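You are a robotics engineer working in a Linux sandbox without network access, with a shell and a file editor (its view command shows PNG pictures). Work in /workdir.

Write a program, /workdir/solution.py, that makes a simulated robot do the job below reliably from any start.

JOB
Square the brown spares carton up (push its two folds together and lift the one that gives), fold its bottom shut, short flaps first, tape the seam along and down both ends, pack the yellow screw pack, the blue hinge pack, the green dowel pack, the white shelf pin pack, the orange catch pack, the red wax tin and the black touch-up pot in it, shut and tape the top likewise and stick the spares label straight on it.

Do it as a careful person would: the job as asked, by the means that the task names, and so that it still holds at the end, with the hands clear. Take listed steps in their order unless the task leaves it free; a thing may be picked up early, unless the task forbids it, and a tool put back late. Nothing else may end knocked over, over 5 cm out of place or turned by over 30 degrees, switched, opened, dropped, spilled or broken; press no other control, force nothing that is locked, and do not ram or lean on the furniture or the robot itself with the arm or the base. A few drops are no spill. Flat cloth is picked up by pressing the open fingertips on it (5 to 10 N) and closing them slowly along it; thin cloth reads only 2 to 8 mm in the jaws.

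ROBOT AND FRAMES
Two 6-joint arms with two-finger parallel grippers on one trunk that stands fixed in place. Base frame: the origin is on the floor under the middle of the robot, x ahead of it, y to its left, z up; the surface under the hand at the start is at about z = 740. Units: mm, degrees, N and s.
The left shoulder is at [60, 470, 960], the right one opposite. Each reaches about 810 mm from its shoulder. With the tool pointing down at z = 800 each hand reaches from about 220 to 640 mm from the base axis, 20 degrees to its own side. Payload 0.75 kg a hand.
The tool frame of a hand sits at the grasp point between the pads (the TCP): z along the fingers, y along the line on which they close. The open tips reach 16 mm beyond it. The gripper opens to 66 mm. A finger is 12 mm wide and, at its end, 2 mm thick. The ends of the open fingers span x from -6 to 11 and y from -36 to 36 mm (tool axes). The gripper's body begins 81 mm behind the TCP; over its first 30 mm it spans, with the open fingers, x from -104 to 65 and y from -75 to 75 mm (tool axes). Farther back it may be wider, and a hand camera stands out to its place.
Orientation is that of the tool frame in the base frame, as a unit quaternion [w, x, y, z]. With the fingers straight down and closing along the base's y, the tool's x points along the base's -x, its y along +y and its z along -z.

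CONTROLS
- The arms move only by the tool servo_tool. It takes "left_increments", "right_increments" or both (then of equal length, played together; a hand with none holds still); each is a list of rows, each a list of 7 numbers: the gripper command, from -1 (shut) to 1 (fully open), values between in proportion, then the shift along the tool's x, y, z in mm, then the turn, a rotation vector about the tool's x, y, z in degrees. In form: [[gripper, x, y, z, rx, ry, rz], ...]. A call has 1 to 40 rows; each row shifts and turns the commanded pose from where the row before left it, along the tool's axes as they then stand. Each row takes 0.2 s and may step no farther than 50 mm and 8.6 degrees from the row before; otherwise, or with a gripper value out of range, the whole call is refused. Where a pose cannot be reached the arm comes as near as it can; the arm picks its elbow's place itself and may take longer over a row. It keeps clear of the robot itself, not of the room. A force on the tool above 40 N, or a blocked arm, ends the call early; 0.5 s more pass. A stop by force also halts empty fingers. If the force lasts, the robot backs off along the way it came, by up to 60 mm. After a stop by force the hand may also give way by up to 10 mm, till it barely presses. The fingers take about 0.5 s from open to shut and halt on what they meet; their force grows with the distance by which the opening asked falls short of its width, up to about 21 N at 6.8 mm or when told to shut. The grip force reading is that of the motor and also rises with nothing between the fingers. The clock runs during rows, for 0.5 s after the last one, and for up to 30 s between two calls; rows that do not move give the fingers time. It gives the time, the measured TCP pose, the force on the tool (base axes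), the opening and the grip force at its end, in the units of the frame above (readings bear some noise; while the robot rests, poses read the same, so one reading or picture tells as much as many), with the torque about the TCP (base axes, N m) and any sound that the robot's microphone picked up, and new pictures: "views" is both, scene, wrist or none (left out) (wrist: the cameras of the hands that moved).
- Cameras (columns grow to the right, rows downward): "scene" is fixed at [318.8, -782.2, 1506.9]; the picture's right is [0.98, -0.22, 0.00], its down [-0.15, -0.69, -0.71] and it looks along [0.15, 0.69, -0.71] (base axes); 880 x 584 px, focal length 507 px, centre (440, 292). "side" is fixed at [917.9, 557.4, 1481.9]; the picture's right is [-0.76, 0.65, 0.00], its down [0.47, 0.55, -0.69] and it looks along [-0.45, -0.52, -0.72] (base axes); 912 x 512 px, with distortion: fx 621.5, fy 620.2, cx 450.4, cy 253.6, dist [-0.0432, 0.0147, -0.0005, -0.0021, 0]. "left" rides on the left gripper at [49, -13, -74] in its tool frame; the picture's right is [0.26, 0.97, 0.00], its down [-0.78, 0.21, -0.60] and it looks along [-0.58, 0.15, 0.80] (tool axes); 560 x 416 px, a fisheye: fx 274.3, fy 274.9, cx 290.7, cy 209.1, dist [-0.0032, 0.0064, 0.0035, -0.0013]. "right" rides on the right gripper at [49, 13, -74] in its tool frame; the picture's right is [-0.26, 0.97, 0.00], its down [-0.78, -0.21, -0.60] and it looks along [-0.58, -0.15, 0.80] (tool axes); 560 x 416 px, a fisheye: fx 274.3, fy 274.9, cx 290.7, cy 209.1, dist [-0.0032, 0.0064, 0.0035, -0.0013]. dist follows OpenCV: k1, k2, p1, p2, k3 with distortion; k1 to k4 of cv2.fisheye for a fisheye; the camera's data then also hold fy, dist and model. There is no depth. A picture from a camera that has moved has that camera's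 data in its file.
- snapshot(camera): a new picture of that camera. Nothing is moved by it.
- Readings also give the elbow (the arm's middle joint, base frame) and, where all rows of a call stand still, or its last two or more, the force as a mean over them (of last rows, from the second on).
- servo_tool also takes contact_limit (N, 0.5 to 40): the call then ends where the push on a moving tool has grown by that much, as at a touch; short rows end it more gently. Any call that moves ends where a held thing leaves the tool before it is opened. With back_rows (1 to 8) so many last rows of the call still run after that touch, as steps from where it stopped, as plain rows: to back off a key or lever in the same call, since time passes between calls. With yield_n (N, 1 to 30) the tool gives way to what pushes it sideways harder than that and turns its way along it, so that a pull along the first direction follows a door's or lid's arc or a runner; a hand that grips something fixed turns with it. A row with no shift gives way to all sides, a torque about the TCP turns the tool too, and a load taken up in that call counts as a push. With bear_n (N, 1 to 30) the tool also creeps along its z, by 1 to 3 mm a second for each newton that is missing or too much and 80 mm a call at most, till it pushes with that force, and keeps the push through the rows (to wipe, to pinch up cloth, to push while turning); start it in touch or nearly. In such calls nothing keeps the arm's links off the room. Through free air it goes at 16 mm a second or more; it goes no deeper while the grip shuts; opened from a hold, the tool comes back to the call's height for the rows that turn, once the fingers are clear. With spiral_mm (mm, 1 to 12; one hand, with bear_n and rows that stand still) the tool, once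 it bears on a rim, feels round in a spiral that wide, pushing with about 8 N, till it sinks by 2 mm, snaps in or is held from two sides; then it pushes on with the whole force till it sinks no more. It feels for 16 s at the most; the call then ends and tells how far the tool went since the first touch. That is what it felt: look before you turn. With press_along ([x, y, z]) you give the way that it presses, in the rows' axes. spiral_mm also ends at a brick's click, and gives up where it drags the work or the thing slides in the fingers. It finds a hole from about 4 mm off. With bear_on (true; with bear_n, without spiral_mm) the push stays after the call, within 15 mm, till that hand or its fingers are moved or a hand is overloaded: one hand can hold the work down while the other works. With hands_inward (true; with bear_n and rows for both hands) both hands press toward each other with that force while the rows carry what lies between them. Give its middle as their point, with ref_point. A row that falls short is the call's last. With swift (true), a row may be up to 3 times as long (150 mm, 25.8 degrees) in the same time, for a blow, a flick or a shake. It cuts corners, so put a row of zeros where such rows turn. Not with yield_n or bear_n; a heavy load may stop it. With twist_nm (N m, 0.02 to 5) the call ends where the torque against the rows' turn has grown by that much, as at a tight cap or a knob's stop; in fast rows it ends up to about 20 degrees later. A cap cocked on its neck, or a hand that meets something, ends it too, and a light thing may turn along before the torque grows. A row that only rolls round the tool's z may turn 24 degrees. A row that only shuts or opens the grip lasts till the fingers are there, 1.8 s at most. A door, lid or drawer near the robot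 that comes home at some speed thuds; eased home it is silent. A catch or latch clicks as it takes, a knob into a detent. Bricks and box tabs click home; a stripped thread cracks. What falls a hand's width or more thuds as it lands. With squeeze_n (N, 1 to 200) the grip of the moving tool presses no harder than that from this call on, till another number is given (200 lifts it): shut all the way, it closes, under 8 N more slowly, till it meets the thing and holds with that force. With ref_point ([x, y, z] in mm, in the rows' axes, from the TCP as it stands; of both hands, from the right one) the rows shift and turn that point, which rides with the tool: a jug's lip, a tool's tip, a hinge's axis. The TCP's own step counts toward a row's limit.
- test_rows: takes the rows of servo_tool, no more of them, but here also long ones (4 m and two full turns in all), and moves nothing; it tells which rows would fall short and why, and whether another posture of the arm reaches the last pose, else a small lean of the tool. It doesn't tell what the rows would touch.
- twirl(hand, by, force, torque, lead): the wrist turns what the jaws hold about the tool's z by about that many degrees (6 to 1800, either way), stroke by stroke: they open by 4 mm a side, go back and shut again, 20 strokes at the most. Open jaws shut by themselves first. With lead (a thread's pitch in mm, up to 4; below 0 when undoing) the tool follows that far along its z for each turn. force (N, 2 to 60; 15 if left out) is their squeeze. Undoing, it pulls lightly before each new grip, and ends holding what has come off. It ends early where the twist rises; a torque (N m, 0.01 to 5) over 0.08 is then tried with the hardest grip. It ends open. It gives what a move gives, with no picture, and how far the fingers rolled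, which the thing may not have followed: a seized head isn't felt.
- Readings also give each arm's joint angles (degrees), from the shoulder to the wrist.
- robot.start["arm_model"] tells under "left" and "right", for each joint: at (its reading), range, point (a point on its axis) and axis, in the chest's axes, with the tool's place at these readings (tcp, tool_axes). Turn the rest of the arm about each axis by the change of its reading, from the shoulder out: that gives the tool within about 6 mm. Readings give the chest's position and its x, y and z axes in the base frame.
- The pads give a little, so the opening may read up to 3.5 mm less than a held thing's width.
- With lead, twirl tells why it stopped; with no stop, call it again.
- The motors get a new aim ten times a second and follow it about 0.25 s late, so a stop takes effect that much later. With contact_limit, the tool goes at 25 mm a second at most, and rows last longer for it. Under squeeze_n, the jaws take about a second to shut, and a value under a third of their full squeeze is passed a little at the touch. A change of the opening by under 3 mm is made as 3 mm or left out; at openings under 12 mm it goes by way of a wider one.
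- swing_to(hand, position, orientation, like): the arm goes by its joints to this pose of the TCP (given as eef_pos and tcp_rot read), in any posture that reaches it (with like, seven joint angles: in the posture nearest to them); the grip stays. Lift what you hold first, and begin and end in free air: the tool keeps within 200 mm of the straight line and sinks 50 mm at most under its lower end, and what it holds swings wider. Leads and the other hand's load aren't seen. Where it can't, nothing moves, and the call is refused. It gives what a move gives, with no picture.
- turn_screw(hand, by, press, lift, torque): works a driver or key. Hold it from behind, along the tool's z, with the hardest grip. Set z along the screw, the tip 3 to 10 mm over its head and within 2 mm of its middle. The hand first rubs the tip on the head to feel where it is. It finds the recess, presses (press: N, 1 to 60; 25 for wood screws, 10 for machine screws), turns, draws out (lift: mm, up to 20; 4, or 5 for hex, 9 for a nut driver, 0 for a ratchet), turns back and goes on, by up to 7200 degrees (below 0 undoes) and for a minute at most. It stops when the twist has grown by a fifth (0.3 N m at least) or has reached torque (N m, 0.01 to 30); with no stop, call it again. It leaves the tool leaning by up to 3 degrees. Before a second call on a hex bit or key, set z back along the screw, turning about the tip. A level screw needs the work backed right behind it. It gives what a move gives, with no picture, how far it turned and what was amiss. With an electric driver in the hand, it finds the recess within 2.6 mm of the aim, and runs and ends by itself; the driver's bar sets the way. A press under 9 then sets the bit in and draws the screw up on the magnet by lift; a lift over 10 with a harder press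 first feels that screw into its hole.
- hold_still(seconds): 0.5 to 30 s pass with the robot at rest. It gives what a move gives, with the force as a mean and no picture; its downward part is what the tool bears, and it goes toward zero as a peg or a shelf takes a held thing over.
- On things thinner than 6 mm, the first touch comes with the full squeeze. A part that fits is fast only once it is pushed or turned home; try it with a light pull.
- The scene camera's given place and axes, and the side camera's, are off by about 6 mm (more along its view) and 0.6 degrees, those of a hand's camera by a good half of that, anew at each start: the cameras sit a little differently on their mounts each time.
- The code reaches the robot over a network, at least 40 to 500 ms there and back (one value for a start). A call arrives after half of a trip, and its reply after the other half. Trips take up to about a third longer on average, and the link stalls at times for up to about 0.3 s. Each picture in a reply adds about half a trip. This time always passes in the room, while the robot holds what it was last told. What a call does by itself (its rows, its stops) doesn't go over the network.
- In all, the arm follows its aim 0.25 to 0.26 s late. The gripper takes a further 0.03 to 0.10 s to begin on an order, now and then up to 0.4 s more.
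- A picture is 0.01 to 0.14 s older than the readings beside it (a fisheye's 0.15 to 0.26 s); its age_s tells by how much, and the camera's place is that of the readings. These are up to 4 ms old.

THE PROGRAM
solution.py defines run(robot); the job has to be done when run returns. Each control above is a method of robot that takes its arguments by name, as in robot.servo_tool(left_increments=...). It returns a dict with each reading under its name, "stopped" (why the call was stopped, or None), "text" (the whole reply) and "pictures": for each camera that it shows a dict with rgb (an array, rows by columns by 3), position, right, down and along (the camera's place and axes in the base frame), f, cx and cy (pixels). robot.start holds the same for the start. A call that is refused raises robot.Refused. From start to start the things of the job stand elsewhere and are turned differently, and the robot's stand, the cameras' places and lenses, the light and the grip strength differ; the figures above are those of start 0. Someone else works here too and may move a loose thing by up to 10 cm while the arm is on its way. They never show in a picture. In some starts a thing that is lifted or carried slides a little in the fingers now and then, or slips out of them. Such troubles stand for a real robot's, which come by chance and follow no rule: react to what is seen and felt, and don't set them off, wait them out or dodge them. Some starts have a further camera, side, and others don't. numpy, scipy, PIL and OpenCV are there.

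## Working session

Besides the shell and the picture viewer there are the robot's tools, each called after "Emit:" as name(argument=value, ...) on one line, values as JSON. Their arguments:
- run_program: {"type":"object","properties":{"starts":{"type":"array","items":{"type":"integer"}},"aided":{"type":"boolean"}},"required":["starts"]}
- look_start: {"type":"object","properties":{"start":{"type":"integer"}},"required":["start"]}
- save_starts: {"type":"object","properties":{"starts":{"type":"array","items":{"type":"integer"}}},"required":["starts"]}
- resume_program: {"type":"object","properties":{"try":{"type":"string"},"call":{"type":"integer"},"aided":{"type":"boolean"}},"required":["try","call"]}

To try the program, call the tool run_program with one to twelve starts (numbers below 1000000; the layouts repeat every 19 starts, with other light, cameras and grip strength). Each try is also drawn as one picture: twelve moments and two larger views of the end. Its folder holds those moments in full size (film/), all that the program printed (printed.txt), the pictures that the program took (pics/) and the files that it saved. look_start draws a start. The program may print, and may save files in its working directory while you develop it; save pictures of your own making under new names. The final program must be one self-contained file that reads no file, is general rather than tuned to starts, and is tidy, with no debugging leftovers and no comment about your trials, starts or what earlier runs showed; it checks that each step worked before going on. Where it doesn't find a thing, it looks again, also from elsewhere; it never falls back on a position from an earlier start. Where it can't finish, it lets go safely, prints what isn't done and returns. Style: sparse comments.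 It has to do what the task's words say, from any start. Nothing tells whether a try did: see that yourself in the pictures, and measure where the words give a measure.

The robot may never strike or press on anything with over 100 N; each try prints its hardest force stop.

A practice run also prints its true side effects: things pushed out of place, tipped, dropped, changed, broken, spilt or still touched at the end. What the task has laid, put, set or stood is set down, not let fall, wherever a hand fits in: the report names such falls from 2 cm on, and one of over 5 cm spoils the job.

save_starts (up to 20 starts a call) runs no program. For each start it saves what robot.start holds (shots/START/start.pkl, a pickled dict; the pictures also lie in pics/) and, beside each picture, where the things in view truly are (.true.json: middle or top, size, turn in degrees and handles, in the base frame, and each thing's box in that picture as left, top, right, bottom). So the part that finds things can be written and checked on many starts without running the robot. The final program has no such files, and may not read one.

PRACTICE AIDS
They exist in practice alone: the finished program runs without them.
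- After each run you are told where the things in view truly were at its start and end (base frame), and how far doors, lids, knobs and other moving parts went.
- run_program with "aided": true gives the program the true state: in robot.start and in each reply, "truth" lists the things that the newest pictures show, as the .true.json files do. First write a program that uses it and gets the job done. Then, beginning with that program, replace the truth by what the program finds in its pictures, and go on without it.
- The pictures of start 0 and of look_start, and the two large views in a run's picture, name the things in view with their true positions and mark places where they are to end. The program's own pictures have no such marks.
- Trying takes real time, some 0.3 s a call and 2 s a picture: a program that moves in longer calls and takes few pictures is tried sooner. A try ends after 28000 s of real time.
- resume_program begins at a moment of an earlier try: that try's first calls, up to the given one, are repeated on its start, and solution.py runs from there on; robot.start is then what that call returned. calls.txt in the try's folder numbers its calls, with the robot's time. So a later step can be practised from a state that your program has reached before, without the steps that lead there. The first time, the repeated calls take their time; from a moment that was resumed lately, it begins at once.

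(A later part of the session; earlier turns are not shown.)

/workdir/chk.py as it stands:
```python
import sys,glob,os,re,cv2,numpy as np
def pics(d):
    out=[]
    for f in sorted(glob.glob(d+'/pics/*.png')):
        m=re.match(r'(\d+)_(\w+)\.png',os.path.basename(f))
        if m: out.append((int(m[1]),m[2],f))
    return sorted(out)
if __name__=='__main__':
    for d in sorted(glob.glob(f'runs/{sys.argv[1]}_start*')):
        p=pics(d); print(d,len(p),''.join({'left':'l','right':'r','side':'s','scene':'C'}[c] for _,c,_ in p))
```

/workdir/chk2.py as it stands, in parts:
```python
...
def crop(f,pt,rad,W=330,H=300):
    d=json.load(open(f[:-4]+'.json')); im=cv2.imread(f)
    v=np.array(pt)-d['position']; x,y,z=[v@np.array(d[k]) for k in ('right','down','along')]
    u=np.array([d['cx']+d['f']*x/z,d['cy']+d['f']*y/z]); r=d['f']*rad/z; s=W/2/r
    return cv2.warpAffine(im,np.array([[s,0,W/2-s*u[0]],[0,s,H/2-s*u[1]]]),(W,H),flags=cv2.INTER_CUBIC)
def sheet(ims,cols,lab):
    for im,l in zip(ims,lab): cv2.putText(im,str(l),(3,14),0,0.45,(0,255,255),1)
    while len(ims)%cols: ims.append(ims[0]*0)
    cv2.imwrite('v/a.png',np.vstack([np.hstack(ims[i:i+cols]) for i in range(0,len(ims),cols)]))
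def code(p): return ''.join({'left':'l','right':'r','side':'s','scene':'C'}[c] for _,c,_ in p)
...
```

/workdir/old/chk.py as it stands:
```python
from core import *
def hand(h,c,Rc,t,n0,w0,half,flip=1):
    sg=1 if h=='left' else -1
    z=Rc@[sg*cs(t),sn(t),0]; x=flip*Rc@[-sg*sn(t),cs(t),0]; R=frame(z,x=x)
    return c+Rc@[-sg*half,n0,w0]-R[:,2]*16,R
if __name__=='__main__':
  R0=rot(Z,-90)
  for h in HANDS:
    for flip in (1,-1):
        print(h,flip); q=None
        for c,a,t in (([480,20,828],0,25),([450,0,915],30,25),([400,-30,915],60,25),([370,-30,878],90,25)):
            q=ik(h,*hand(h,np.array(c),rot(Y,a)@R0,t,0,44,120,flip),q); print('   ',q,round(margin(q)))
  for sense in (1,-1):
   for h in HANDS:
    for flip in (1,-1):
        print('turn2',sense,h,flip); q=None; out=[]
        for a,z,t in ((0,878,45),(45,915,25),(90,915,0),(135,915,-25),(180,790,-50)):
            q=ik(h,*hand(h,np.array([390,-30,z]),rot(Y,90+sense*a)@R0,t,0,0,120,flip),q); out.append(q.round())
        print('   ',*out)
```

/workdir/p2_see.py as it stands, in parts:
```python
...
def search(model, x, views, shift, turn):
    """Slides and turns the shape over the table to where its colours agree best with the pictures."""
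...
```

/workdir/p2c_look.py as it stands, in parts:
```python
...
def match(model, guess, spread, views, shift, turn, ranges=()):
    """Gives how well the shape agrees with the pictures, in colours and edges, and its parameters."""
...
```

View /workdir/v/a.png

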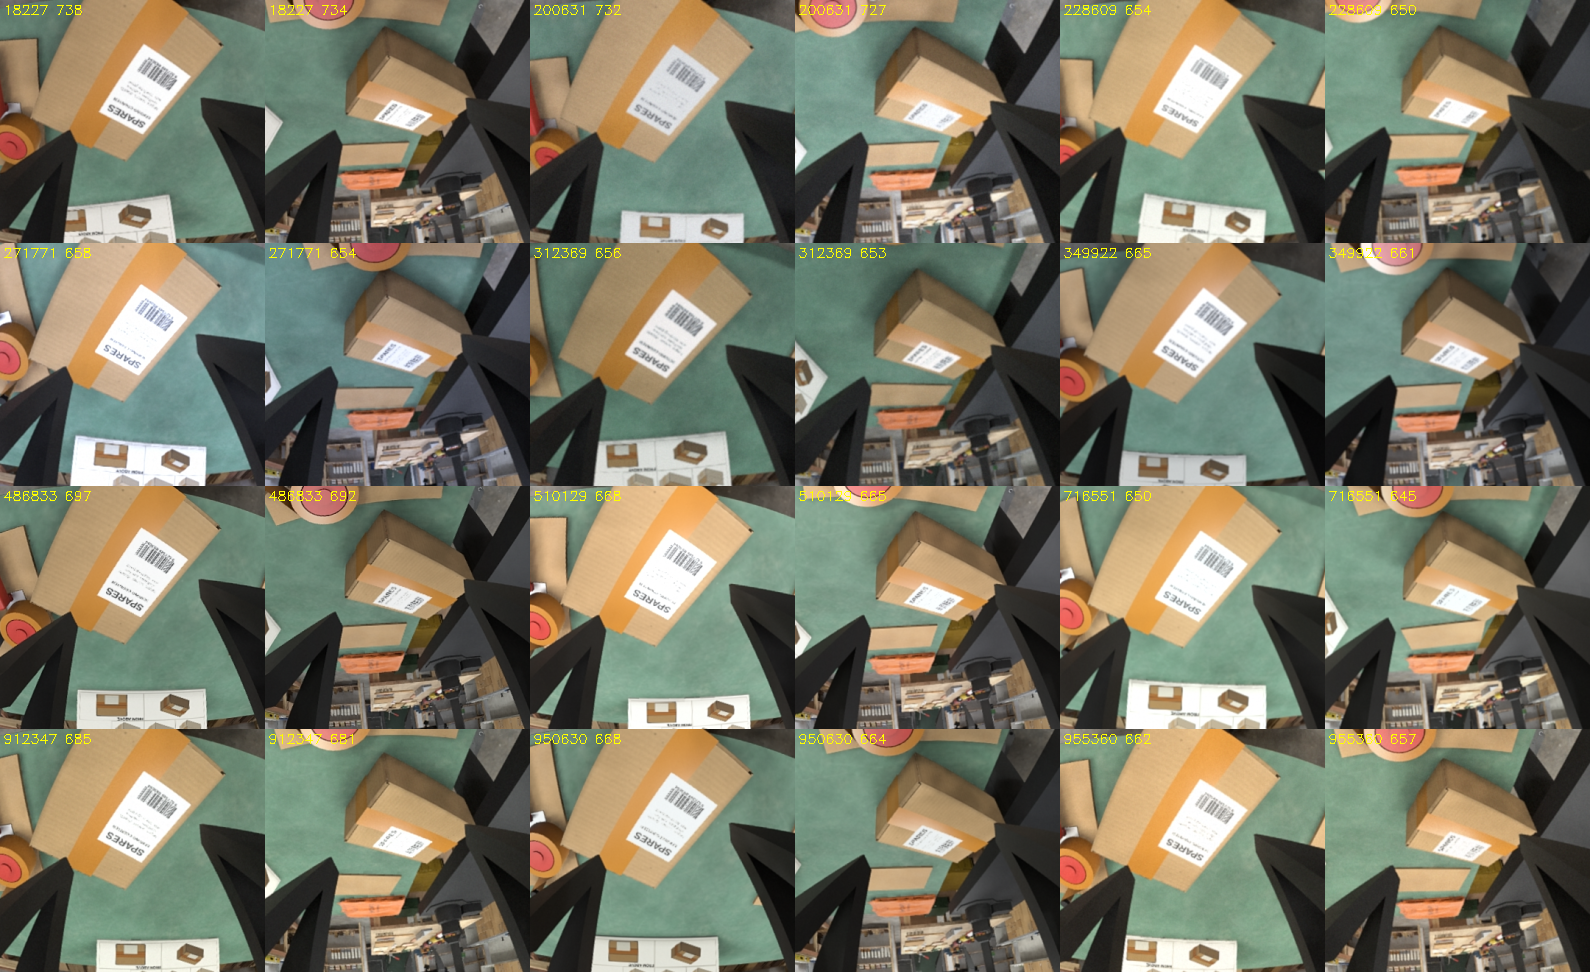

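```bash
cd /workdir && export OMP_NUM_THREADS=1 && grep -n "def taped" -A45 p3_job.py | head -70; cat > chk5.py <<'E'
from chk2 import *
d='runs/080_start716551'; p=pics(d); s=code(p); ims=[];lab=[]
for f in p:
    if 594<=f[0]<=602 or f[0]>=645:
        ims.append(cv2.resize(cv2.imread(f[2]),(320,230),interpolation=cv2.INTER_AREA)); lab.append(f'{f[0]} {f[1]}')
sheet(ims,5,lab)
E
python chk5.py
```

```text
(no output)
```

View /workdir/v/a.png

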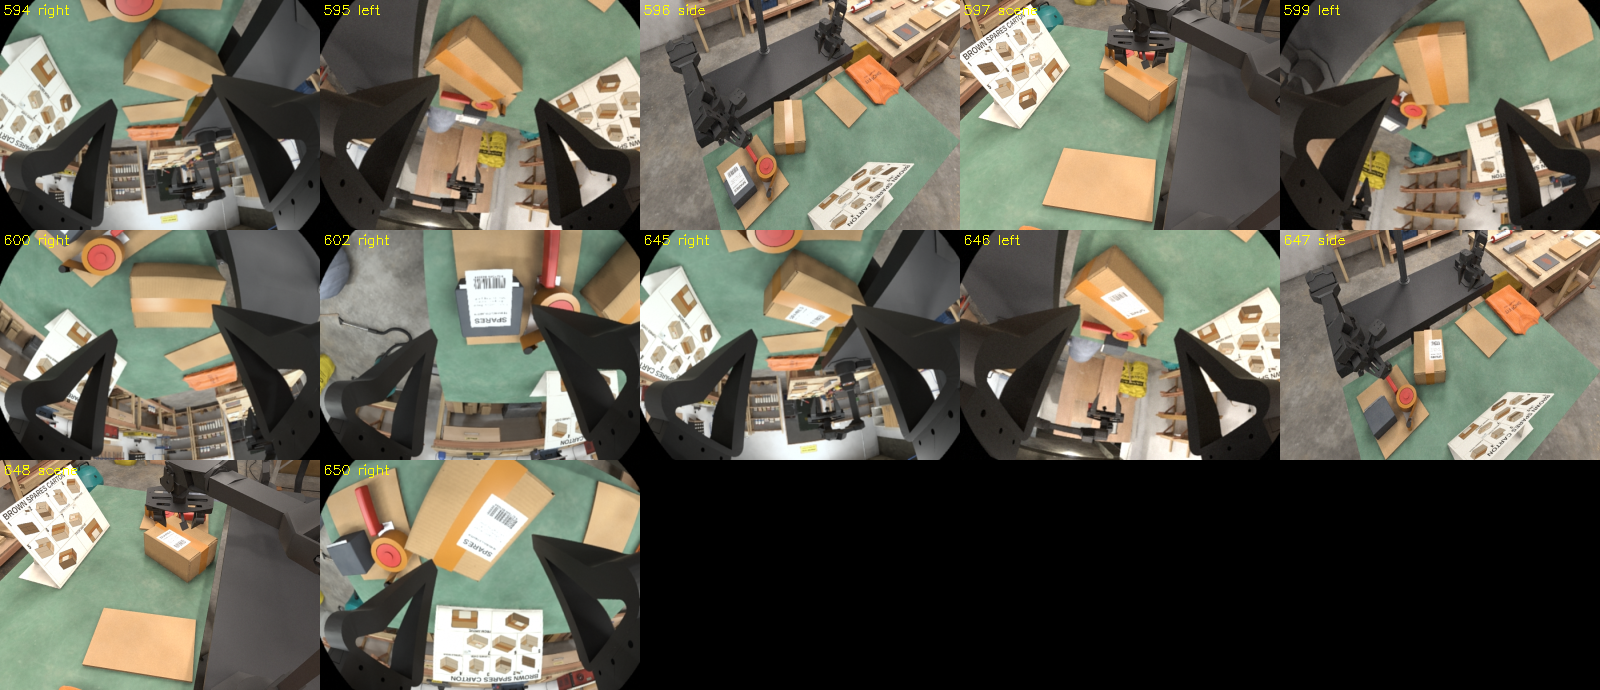

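```bash
cd /workdir && export OMP_NUM_THREADS=1 && cat > chk6.py <<'E'
from chk2 import *
run=sys.argv[1]; ims=[];lab=[]
for d in sorted(glob.glob(f'runs/{run}_start*')):
    p=pics(d); st=d.split('start')[1]
    for cam in ('side','scene'):
        F=[x for x in p if x[1]==cam]
        if not F: ims.append(np.zeros((243,265,3),np.uint8)); lab.append(st); continue
        f=F[-1]
        ims.append(crop(f[2],(360,-115,790),150,265,243)); lab.append(f'{st} {cam}')
sheet(ims,6,lab)
E
python chk6.py 080
```

```text
(no output)
```

View /workdir/v/a.png

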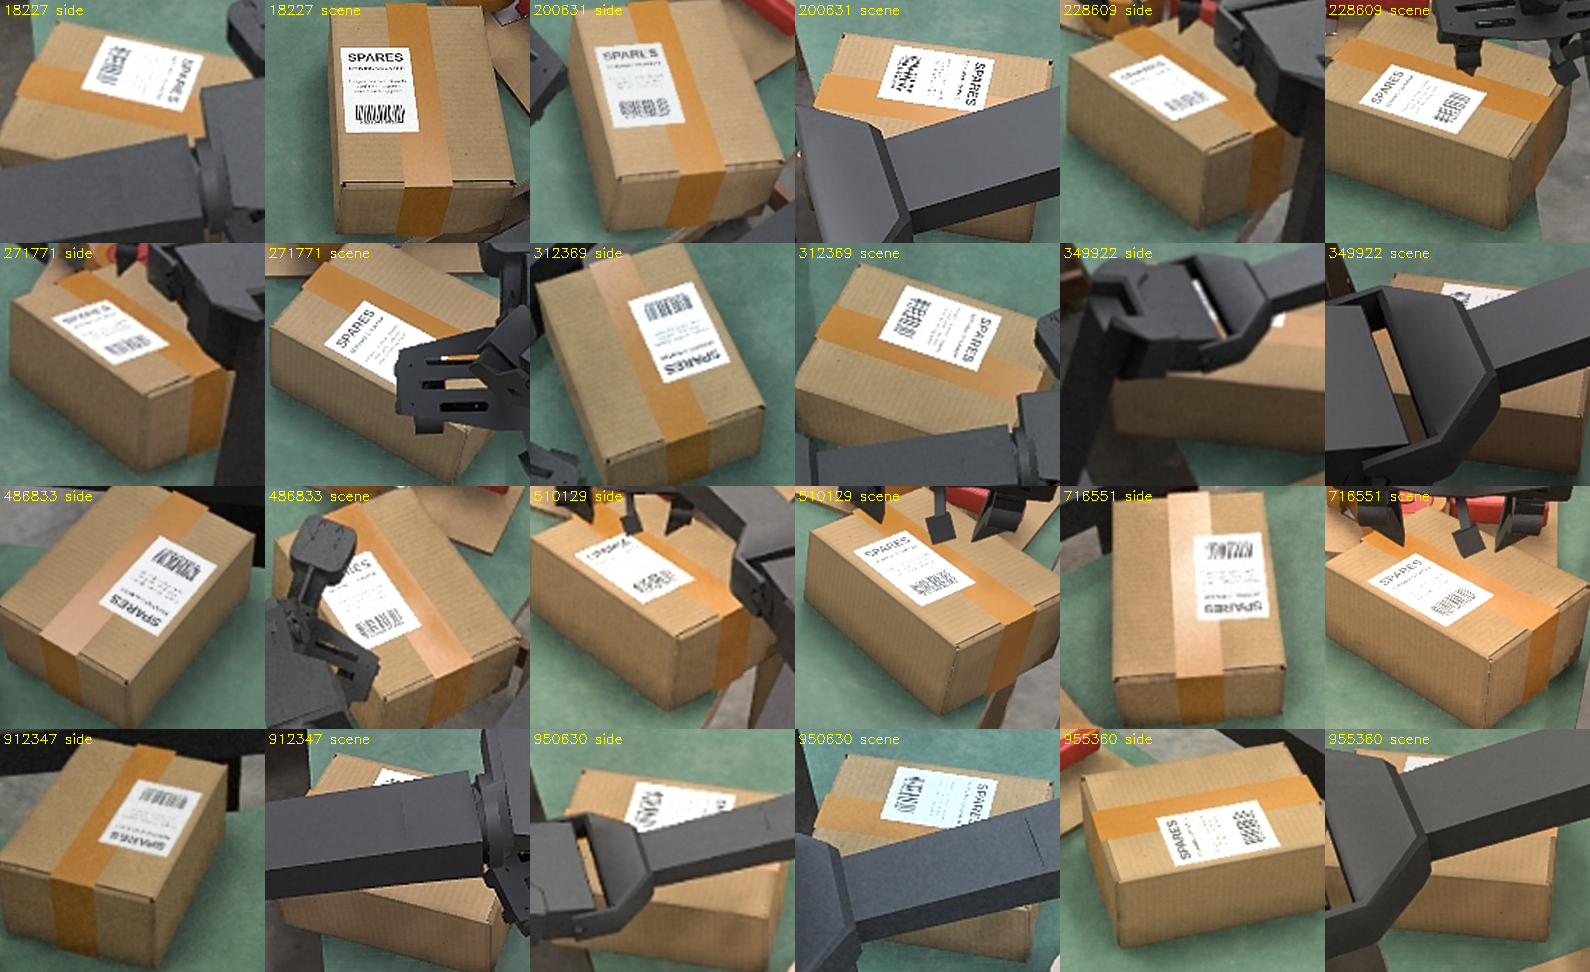

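```bash
cd /workdir && export OMP_NUM_THREADS=1 && grep -n "def taped" -A40 p2*.py | head -70; cat > chk7.py <<'E'
from chk2 import *
run=sys.argv[1]; ims=[];lab=[]
for d in sorted(glob.glob(f'runs/{run}_start*')):
    p=pics(d); st=d.split('start')[1]
    R=[x for x in p if x[1]=='right']; L=[x for x in p if x[1]=='left']
    for f,box in ((R[-2],(20,160,205,345)),(L[-1],(10,170,170,330))):
        im=cv2.imread(f[2])[box[0]:box[1],box[2]:box[3]]
        im=(255*(im/255.)**0.7).astype(np.uint8)
        ims.append(cv2.resize(im,(265,250),interpolation=cv2.INTER_CUBIC)); lab.append(f'{st} {f[1]}')
sheet(ims,6,lab)
E
python chk7.py 080
```

```text
p2c_look.py:142:def taped(bot, C, tail):
p2c_look.py-143-    """Tells, from the last look and one more, whether a band unlike the card runs along the seam and so far down both ends."""
p2c_look.py-144-    views = bot.views
p2c_look.py-145-    withdraw(bot, around(C.o - 30 * Z)[1])
p2c_look.py-146-    views += shoot(bot, HANDS)
p2c_look.py-147-    solids = C.shape(np.r_[C.pose, [90] * 5]).solids
p2c_look.py-148-    ends = [s * (125 + down) for s in (-1, 1) for down in (np.arange(8, 24, 3), tail - np.arange(0, 7, 2))]
p2c_look.py-149-    for part in (*ends, np.arange(-115, 116, 10)):
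p2c_look.py-150-        P = np.array([[C.at(np.clip(a, -125, 125), b, min(3, 125 - abs(a))) for b in (-42, -11, 11, 42)] for a in part])
p2c_look.py-151-        contrast = np.full(len(P), -1.0)
p2c_look.py-152-        for v in views:
p2c_look.py-153-            tones = v.sample(v.tones, v.pixel(P)) * (0.5, 1, 1)
p2c_look.py-154-            step = np.linalg.norm(tones[:, 1:3] - tones[:, ::3], axis=-1).min(1)
p2c_look.py-155-            contrast = np.where(v.shows(P, solids).all(1), np.maximum(contrast, step), contrast)
p2c_look.py-156-        DBG.setdefault('tape', []).append(contrast)
p2c_look.py-157-        if (contrast > 0.1).sum() < 0.7 * (contrast >= 0).sum():
p2c_look.py-158-            return False
p2c_look.py-159-    return True
p2c_look.py-160-
p2c_look.py-161-
p2c_look.py-162-def see_label(bot, L):
p2c_look.py-163-    return Place(find(bot, 'label', label_shape, (*L.pose, L.o[2]), (6, 6, 8), above('right', L.o, 280)), L.o[2])
p2c_look.py-164-
p2c_look.py-165-
p2c_look.py-166-def see_gun(bot, G):
p2c_look.py-167-    return Place(find(bot, 'tape gun', lying_gun, G.pose, (8, 8, 5), above('right', G.at(90, 0, 0))), HANDLE)
p2c_look.py-168-
p2c_look.py-169-
p2c_look.py-170-def see_spare(bot, name, P, posts):
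p2c_look.py-171-    """Finds one of the spares, on the board or, if card does not show round it, on the table."""
p2c_look.py-172-    model, spread = partial(spare_shape, name=name), (6, 6, 8 * ('pack' in name))
p2c_look.py-173-    x, view = find(bot, name, model, (*P.pose, P.o[2]), (*spread, 5), posts), bot.views[0]
p2c_look.py-174-    z = TABLE if view.sample(view.colour('table'), view.pixel(model(x).spots['card table'])).mean() > 0.6 else BOARD
p2c_look.py-175-    return Place(fit(model, (*x[:3], z), spread, bot.views)[0], z)
p2c_look.py-176-
p2c_look.py-177-
p2c_look.py-178-class Room:
p2c_look.py-179-    """How far each spot of the table lies from the things on it, the flat carton aside."""
p2c_look.py-180-
p2c_look.py-181-    def __init__(self, views, C):
p2c_look.py-182-        P = plane(np.arange(170, 700, 3), np.arange(-400, 320, 3), TABLE)
```

View /workdir/v/a.png

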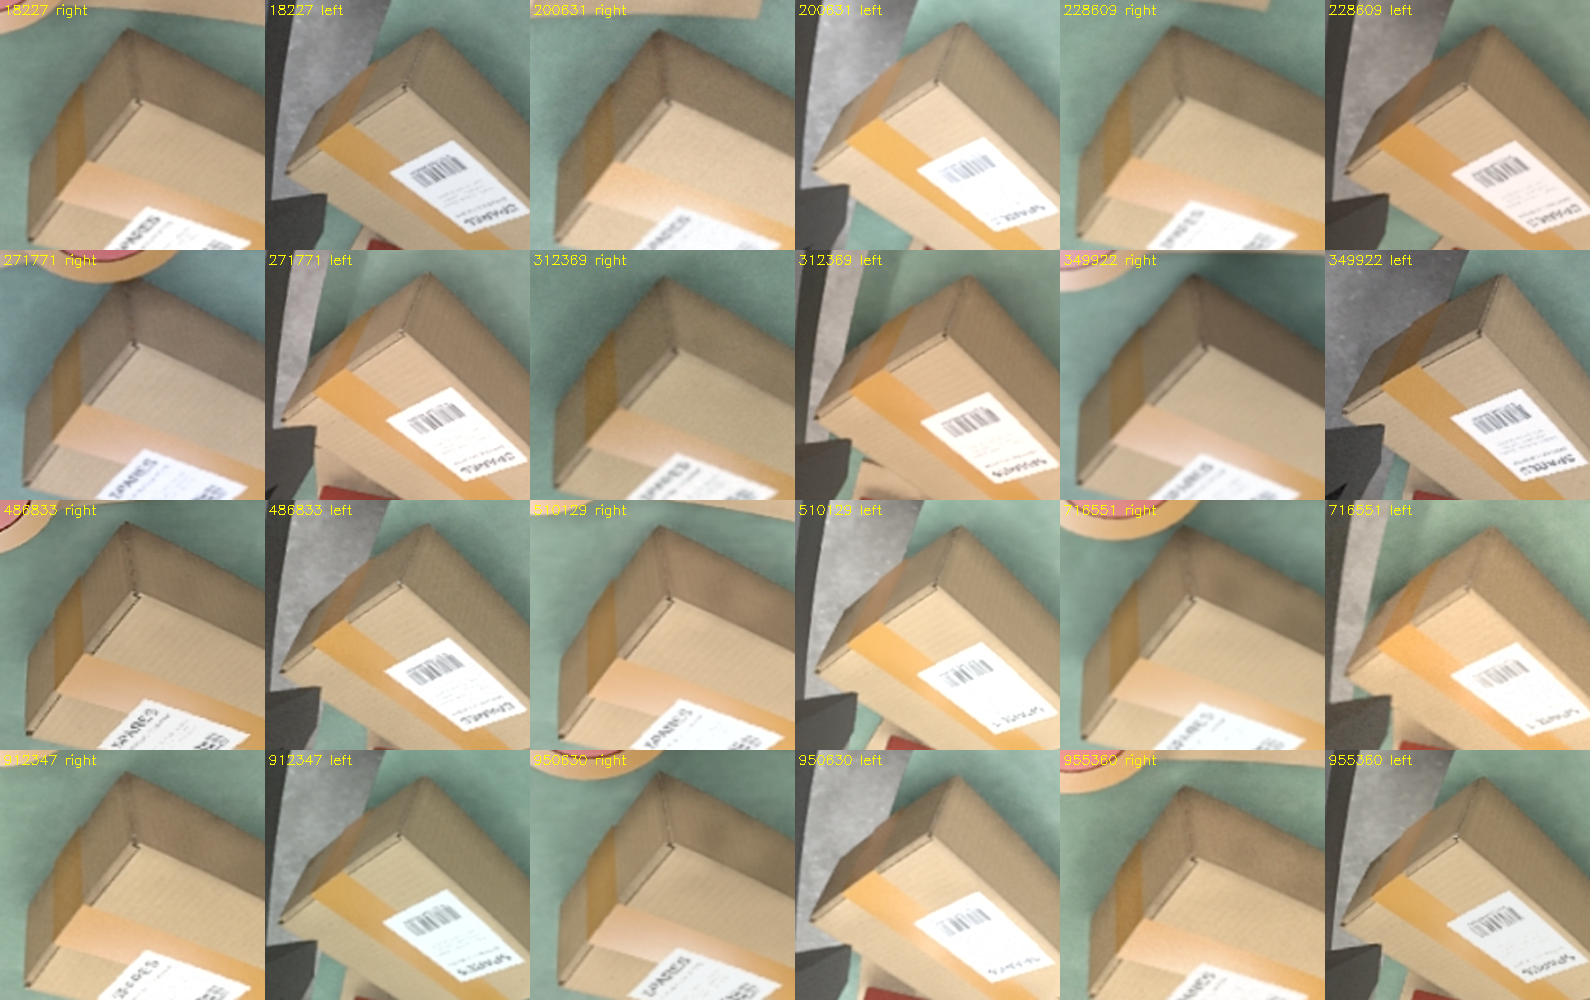

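```bash
cd /workdir && export OMP_NUM_THREADS=1 && cat > chk8.py <<'E'
from chk2 import *
run=sys.argv[1]; ims=[];lab=[]
for d in sorted(glob.glob(f'runs/{run}_start*')):
    p=pics(d); s=code(p); st=d.split('start')[1]
    m=re.search('(r[Cs]{1,2}){3}',s[45:]); e=45+m.end()
    # skip to the last of the run of gun pictures, then the group and the extra pair
    while re.match('r[Cs]{1,2}r[Cs]{1,2}',s[e-0:]) : e+=1
    g=p[e:e+12]
    pair=[(a,b) for a,b in zip(g,g[1:]) if a[1]=='left' and b[1]=='right' and b[0]==a[0]+1]
    f=pair[0][0] if pair else g[0]
    ims.append(cv2.resize(cv2.imread(f[2])[0:260,120:440],(265,215),interpolation=cv2.INTER_AREA)); lab.append(f'{st} {f[0]}')
sheet(ims,6,lab)
E
python chk8.py 080; for s in 18227 486833; do cat runs/080_start$s/printed.txt; done; head -5 runs/080_start18227/calls.txt; grep -n -i "left the\|stop" runs/080_start18227/calls.txt | head
```

```text
Trouble: stopped in row 11 (right hand): the held thing left the tool; the commanded pose is now the measured one.
Trouble: stopped in row 10 (left hand): the held thing left the tool; the commanded pose is now the measured one.
Trouble: stopped in row 6 (left hand): the held thing left the tool; the commanded pose is now the measured one.
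1 0.8 s swing_to
2 1.7 s swing_to
3 5.8 s servo_tool
4 5.9 s snapshot
5 6.2 s snapshot
```

View /workdir/v/a.png

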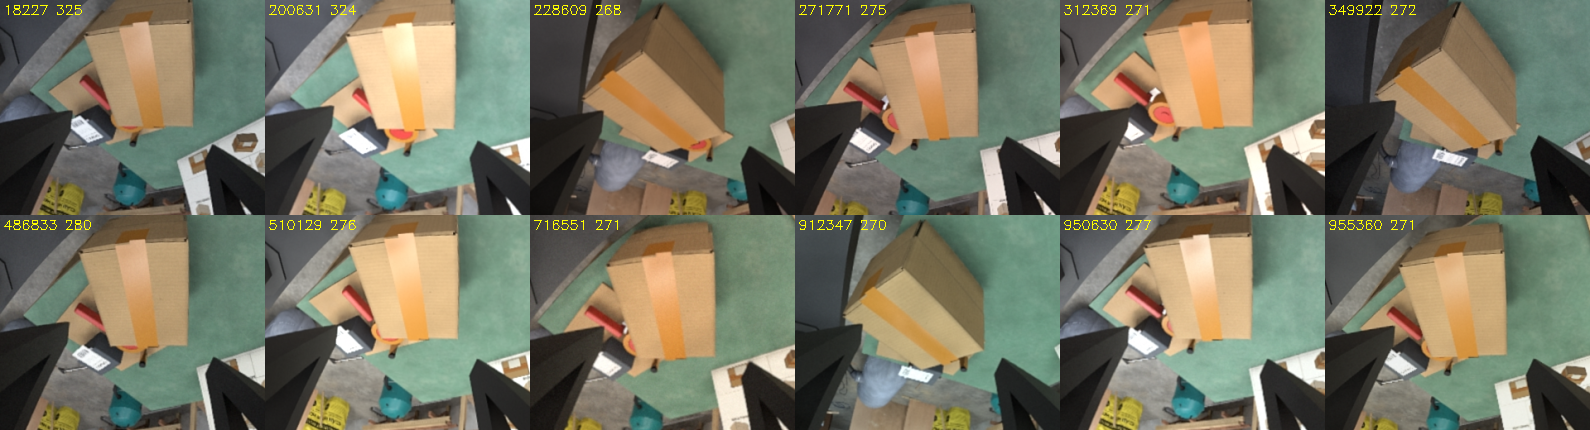

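```bash
cd /workdir && export OMP_NUM_THREADS=1 && cat > chk9.py <<'E'
from chk2 import *
ims=[];lab=[]
for st in ('18227','486833'):
    p=pics(f'runs/080_start{st}'); s=code(p)
    idx=[]
    if st=='18227':
        i=s.index('lrrCsCrsl'); idx+=[i+2,i+6]
    m=list(re.finditer('l{5,}',s))[1]; idx+=[m.end()-2,m.end()-1]
    n=list(re.finditer('l{5,}',s))[2]; idx+=[n.start()+1,n.start()+2]
    for i in idx:
        f=p[i]; ims.append(cv2.resize(cv2.imread(f[2]),(320,238),interpolation=cv2.INTER_AREA)); lab.append(f'{st} {f[0]} {f[1]}')
sheet(ims,5,lab)
E
python chk9.py; python -c "print([s%19 for s in (716551,312369,18227,912347,271771,510129,349922,228609,955360,486833,200631,950630)],[s%19 for s in (91478,174693,771337,770735,555804,159668,166562,4108,8521,262700,965167,270213)])"
```

```text
[4, 9, 6, 5, 14, 17, 18, 1, 2, 15, 10, 3] [12, 7, 13, 0, 16, 11, 8, 4, 9, 6, 5, 14]
```

View /workdir/v/a.png

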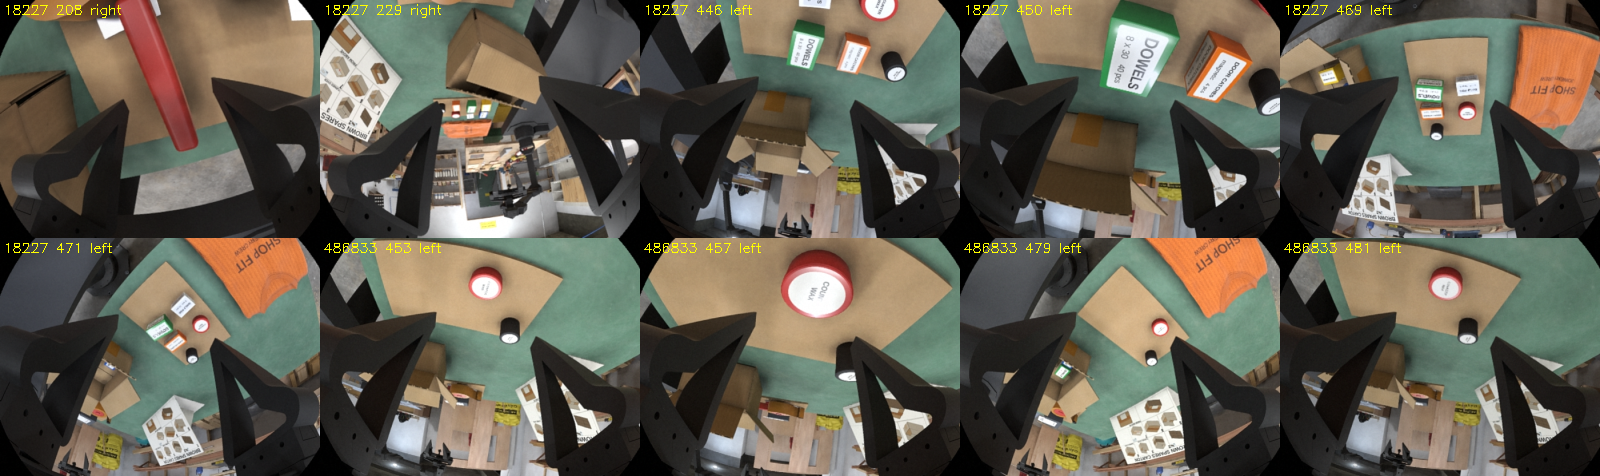

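Emit:
run_program(starts=[91478,174693,771337,770735,555804,159668,166562,4108,8521,262700,965167,270213])

```text
start 91478: the program ran to its end; ended at 1468 s after 625 calls; force stops 0; side effects: none; picture: runs/081_start91478/film.png
truly, at the start (base frame, mm): brown spares carton middle [458.0, 62.0, 742.0], turned -92.0 degrees; yellow screw pack middle [340.0, 250.0, 766.0], turned -86.0 degrees; brown spares carton inside top [414.0, 64.0, 828.0], turned -92.0 degrees; blue hinge pack middle [340.0, 350.0, 762.0], turned -93.0 degrees; green dowel pack middle [420.0, 250.0, 769.0], turned -95.0 degrees; white shelf pin pack middle [420.0, 350.0, 764.0], turned -84.0 degrees; orange catch pack middle [500.0, 250.0, 763.0], turned -88.0 degrees; red wax tin middle [505.0, 350.0, 761.0], turned -90.0 degrees; black touch-up pot middle [580.0, 255.0, 769.0], turned -90.0 degrees; spares label middle [530.0, -507.0, 824.0], turned -81.0 degrees; spares board middle [460.0, 300.0, 744.0], turned -90.0 degrees; brown spares carton back bottom flap middle [358.0, -104.0, 752.0], turned to 0.0 degrees (shut 90.0, open 0.0); brown spares carton right bottom flap middle [361.0, -139.0, 745.0], turned to -0.0 degrees (shut 90.0, open 0.0); brown spares carton left wall middle [459.0, 97.0, 749.0], turned to 2.0 degrees (shut 90.0, open 0.0); brown spares carton back wall middle [452.0, -107.0, 752.0], turned to 178.0 degrees (shut 90.0, open 0.0); brown spares carton front bottom flap middle [364.0, 66.0, 742.0], turned to 0.0 degrees (shut 90.0, open 0.0)
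truly, at the end (base frame, mm): brown spares carton middle [395.0, -51.0, 792.0], turned -27.0 degrees; spares label middle [373.0, -88.0, 845.0], turned -116.0 degrees; brown spares carton back top flap middle [336.0, -168.0, 843.0], turned to 90.1 degrees (shut 90.0, open 0.0); brown spares carton back wall middle [317.0, -207.0, 792.0], turned to 90.2 degrees (shut 90.0, open 0.0); spares board middle [460.0, 300.0, 744.0], turned -90.0 degrees; brown spares carton right top flap middle [426.0, -164.0, 839.0], turned to 90.0 degrees (shut 90.0, open 0.0); red carton tape gun middle [519.0, -372.0, 778.0], turned 11.0 degrees; label feeder middle [556.0, -503.0, 786.0], turned -81.0 degrees; tape gun board middle [524.0, -437.0, 744.0], turned -81.0 degrees; orange work shirt middle [423.0, 630.0, 751.0], its own corners (two of the hem, then the upper outer ends) [[581.0, 675.0, 748.0], [581.0, 583.0, 750.0], [478.0, 530.0, 750.0], [478.0, 731.0, 750.0]], the middle of its top edge [606.0, 630.0, 742.0], 29% lying open; brown spares carton right wall middle [465.0, -184.0, 792.0], turned to 89.8 degrees (shut 90.0, open 0.0); brown spares carton left top flap middle [286.0, -93.0, 839.0], turned to 90.0 degrees (shut 90.0, open 0.0); brown spares carton front top flap middle [375.0, -90.0, 843.0], turned to 90.2 degrees (shut 90.0, open 0.0)
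truly, parts that move: brown spares carton back bottom flap turns from 90 (shut) to 0 (open) degrees: 0 at the start, -0.8 to 90.3 on the way, 90 at the end; brown spares carton right bottom flap turns from 90 (shut) to 0 (open) degrees: -0 at the start, -0.2 to 140.2 on the way, 89.7 at the end; brown spares carton left wall turns from 90 (shut) to 0 (open) degrees: 2 at the start, 2 to 93.5 on the way, 89.8 at the end; brown spares carton back wall turns from 90 (shut) to 0 (open) degrees: 178 at the start, 45 to 178 on the way, 90.2 at the end; brown spares carton front bottom flap turns from 90 (shut) to 0 (open) degrees: 0 at the start, -0.5 to 90.3 on the way, 90 at the end; brown spares carton left top flap turns from 90 (shut) to 0 (open) degrees: 0 at the start, -87.7 to 135.3 on the way, 90 at the end; brown spares carton left bottom flap turns from 90 (shut) to 0 (open) degrees: 0 at the start, 0 to 141 on the way, 89.7 at the end; brown spares carton front top flap turns from 90 (shut) to 0 (open) degrees: 0 at the start, -94.1 to 90.3 on the way, 90.2 at the end

start 174693: the program ran to its end; ended at 1476 s after 646 calls; force stops 0; side effects: none; picture: runs/081_start174693/film.png
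truly, at the start (base frame, mm): brown spares carton middle [485.0, 38.0, 742.0], turned -90.0 degrees; yellow screw pack middle [390.0, 250.0, 766.0], turned -86.0 degrees; brown spares carton inside top [440.0, 38.0, 828.0], turned -90.0 degrees; blue hinge pack middle [390.0, 350.0, 762.0], turned -93.0 degrees; green dowel pack middle [470.0, 250.0, 769.0], turned -95.0 degrees; white shelf pin pack middle [470.0, 350.0, 764.0], turned -84.0 degrees; orange catch pack middle [550.0, 250.0, 763.0], turned -88.0 degrees; red wax tin middle [555.0, 350.0, 761.0], turned -90.0 degrees; black touch-up pot middle [630.0, 255.0, 769.0], turned -90.0 degrees; spares label middle [560.0, -481.0, 824.0], turned -88.0 degrees; spares board middle [510.0, 300.0, 744.0], turned -90.0 degrees; brown spares carton front bottom flap middle [391.0, 38.0, 742.0], turned to 0.0 degrees (shut 90.0, open 0.0); brown spares carton left bottom flap middle [395.0, 73.0, 749.0], turned to 0.0 degrees (shut 90.0, open 0.0); brown spares carton back bottom flap middle [391.0, -132.0, 752.0], turned to 0.0 degrees (shut 90.0, open 0.0); brown spares carton left wall middle [484.0, 73.0, 749.0], turned to 2.0 degrees (shut 90.0, open 0.0); brown spares carton right bottom flap middle [395.0, -167.0, 745.0], turned to -0.0 degrees (shut 90.0, open 0.0)
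truly, at the end (base frame, mm): brown spares carton middle [436.0, -45.0, 792.0], turned -32.0 degrees; spares label middle [411.0, -84.0, 845.0], turned -122.0 degrees; brown spares carton back top flap middle [367.0, -155.0, 843.0], turned to 90.1 degrees (shut 90.0, open 0.0); brown spares carton back wall middle [345.0, -192.0, 792.0], turned to 90.1 degrees (shut 90.0, open 0.0); spares board middle [510.0, 300.0, 744.0], turned -90.0 degrees; brown spares carton right top flap middle [457.0, -160.0, 839.0], turned to 90.0 degrees (shut 90.0, open 0.0); label feeder middle [587.0, -480.0, 786.0], turned -88.0 degrees; orange work shirt middle [473.0, 630.0, 751.0], its own corners (two of the hem, then the upper outer ends) [[631.0, 675.0, 748.0], [631.0, 583.0, 750.0], [528.0, 530.0, 750.0], [528.0, 731.0, 750.0]], the middle of its top edge [656.0, 630.0, 742.0], 29% lying open; tape gun board middle [563.0, -410.0, 744.0], turned -88.0 degrees; red carton tape gun middle [566.0, -346.0, 778.0], turned 2.0 degrees; brown spares carton right wall middle [494.0, -183.0, 792.0], turned to 89.9 degrees (shut 90.0, open 0.0); brown spares carton left top flap middle [324.0, -77.0, 839.0], turned to 90.0 degrees (shut 90.0, open 0.0); brown spares carton front top flap middle [413.0, -81.0, 843.0], turned to 90.2 degrees (shut 90.0, open 0.0)
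truly, parts that move: brown spares carton front bottom flap turns from 90 (shut) to 0 (open) degrees: 0 at the start, -0.4 to 90.3 on the way, 90 at the end; brown spares carton left bottom flap turns from 90 (shut) to 0 (open) degrees: 0 at the start, -1.5 to 140.3 on the way, 89.7 at the end; brown spares carton back bottom flap turns from 90 (shut) to 0 (open) degrees: 0 at the start, -0.6 to 90.3 on the way, 90 at the end; brown spares carton left wall turns from 90 (shut) to 0 (open) degrees: 2 at the start, 2 to 93.5 on the way, 89.9 at the end; brown spares carton right bottom flap turns from 90 (shut) to 0 (open) degrees: -0 at the start, -2.3 to 140.7 on the way, 89.7 at the end; brown spares carton left top flap turns from 90 (shut) to 0 (open) degrees: 0 at the start, -88.8 to 135.3 on the way, 90 at the end; brown spares carton front top flap turns from 90 (shut) to 0 (open) degrees: 0 at the start, -93.1 to 90.3 on the way, 90.2 at the end; brown spares carton back wall turns from 90 (shut) to 0 (open) degrees: 178 at the start, 45 to 178 on the way, 90.1 at the end
Trouble: stopped in row 6 (left hand): the held thing left the tool; the commanded pose is now the measured one.

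start 771337: the program ran to its end; ended at 1427 s after 608 calls; force stops 0; side effects: none; picture: runs/081_start771337/film.png
truly, at the start (base frame, mm): brown spares carton middle [430.0, 26.0, 742.0], turned -98.0 degrees; yellow screw pack middle [328.0, 327.0, 766.0], turned -109.0 degrees; brown spares carton inside top [386.0, 33.0, 828.0], turned -98.0 degrees; blue hinge pack middle [367.0, 419.0, 762.0], turned -116.0 degrees; green dowel pack middle [402.0, 295.0, 769.0], turned -118.0 degrees; white shelf pin pack middle [441.0, 387.0, 764.0], turned -107.0 degrees; orange catch pack middle [475.0, 264.0, 763.0], turned -111.0 degrees; red wax tin middle [519.0, 354.0, 761.0], turned -113.0 degrees; black touch-up pot middle [551.0, 238.0, 769.0], turned -113.0 degrees; spares label middle [500.0, -492.0, 824.0], turned -85.0 degrees; brown spares carton back bottom flap middle [313.0, -128.0, 752.0], turned to 0.0 degrees (shut 90.0, open 0.0); brown spares carton back wall middle [406.0, -142.0, 752.0], turned to 178.0 degrees (shut 90.0, open 0.0); brown spares carton front bottom flap middle [337.0, 40.0, 742.0], turned to 0.0 degrees (shut 90.0, open 0.0); brown spares carton right bottom flap middle [312.0, -164.0, 745.0], turned to -0.0 degrees (shut 90.0, open 0.0); brown spares carton left bottom flap middle [346.0, 74.0, 749.0], turned to 0.0 degrees (shut 90.0, open 0.0); brown spares carton left wall middle [435.0, 61.0, 749.0], turned to 2.0 degrees (shut 90.0, open 0.0)
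truly, at the end (base frame, mm): brown spares carton middle [404.0, -53.0, 792.0], turned -28.0 degrees; spares label middle [380.0, -93.0, 845.0], turned -119.0 degrees; spares board middle [458.0, 327.0, 744.0], turned -113.0 degrees; brown spares carton back top flap middle [342.0, -168.0, 843.0], turned to 90.1 degrees (shut 90.0, open 0.0); brown spares carton back wall middle [322.0, -206.0, 792.0], turned to 90.2 degrees (shut 90.0, open 0.0); label feeder middle [526.0, -490.0, 786.0], turned -85.0 degrees; red carton tape gun middle [498.0, -354.0, 778.0], turned 6.0 degrees; tape gun board middle [499.0, -422.0, 744.0], turned -85.0 degrees; brown spares carton right top flap middle [432.0, -167.0, 839.0], turned to 90.0 degrees (shut 90.0, open 0.0); orange work shirt middle [423.0, 630.0, 751.0], its own corners (two of the hem, then the upper outer ends) [[581.0, 675.0, 748.0], [581.0, 583.0, 750.0], [478.0, 530.0, 750.0], [478.0, 731.0, 750.0]], the middle of its top edge [606.0, 630.0, 742.0], 29% lying open; brown spares carton left top flap middle [294.0, -92.0, 839.0], turned to 90.0 degrees (shut 90.0, open 0.0); brown spares carton front top flap middle [383.0, -91.0, 843.0], turned to 90.2 degrees (shut 90.0, open 0.0)
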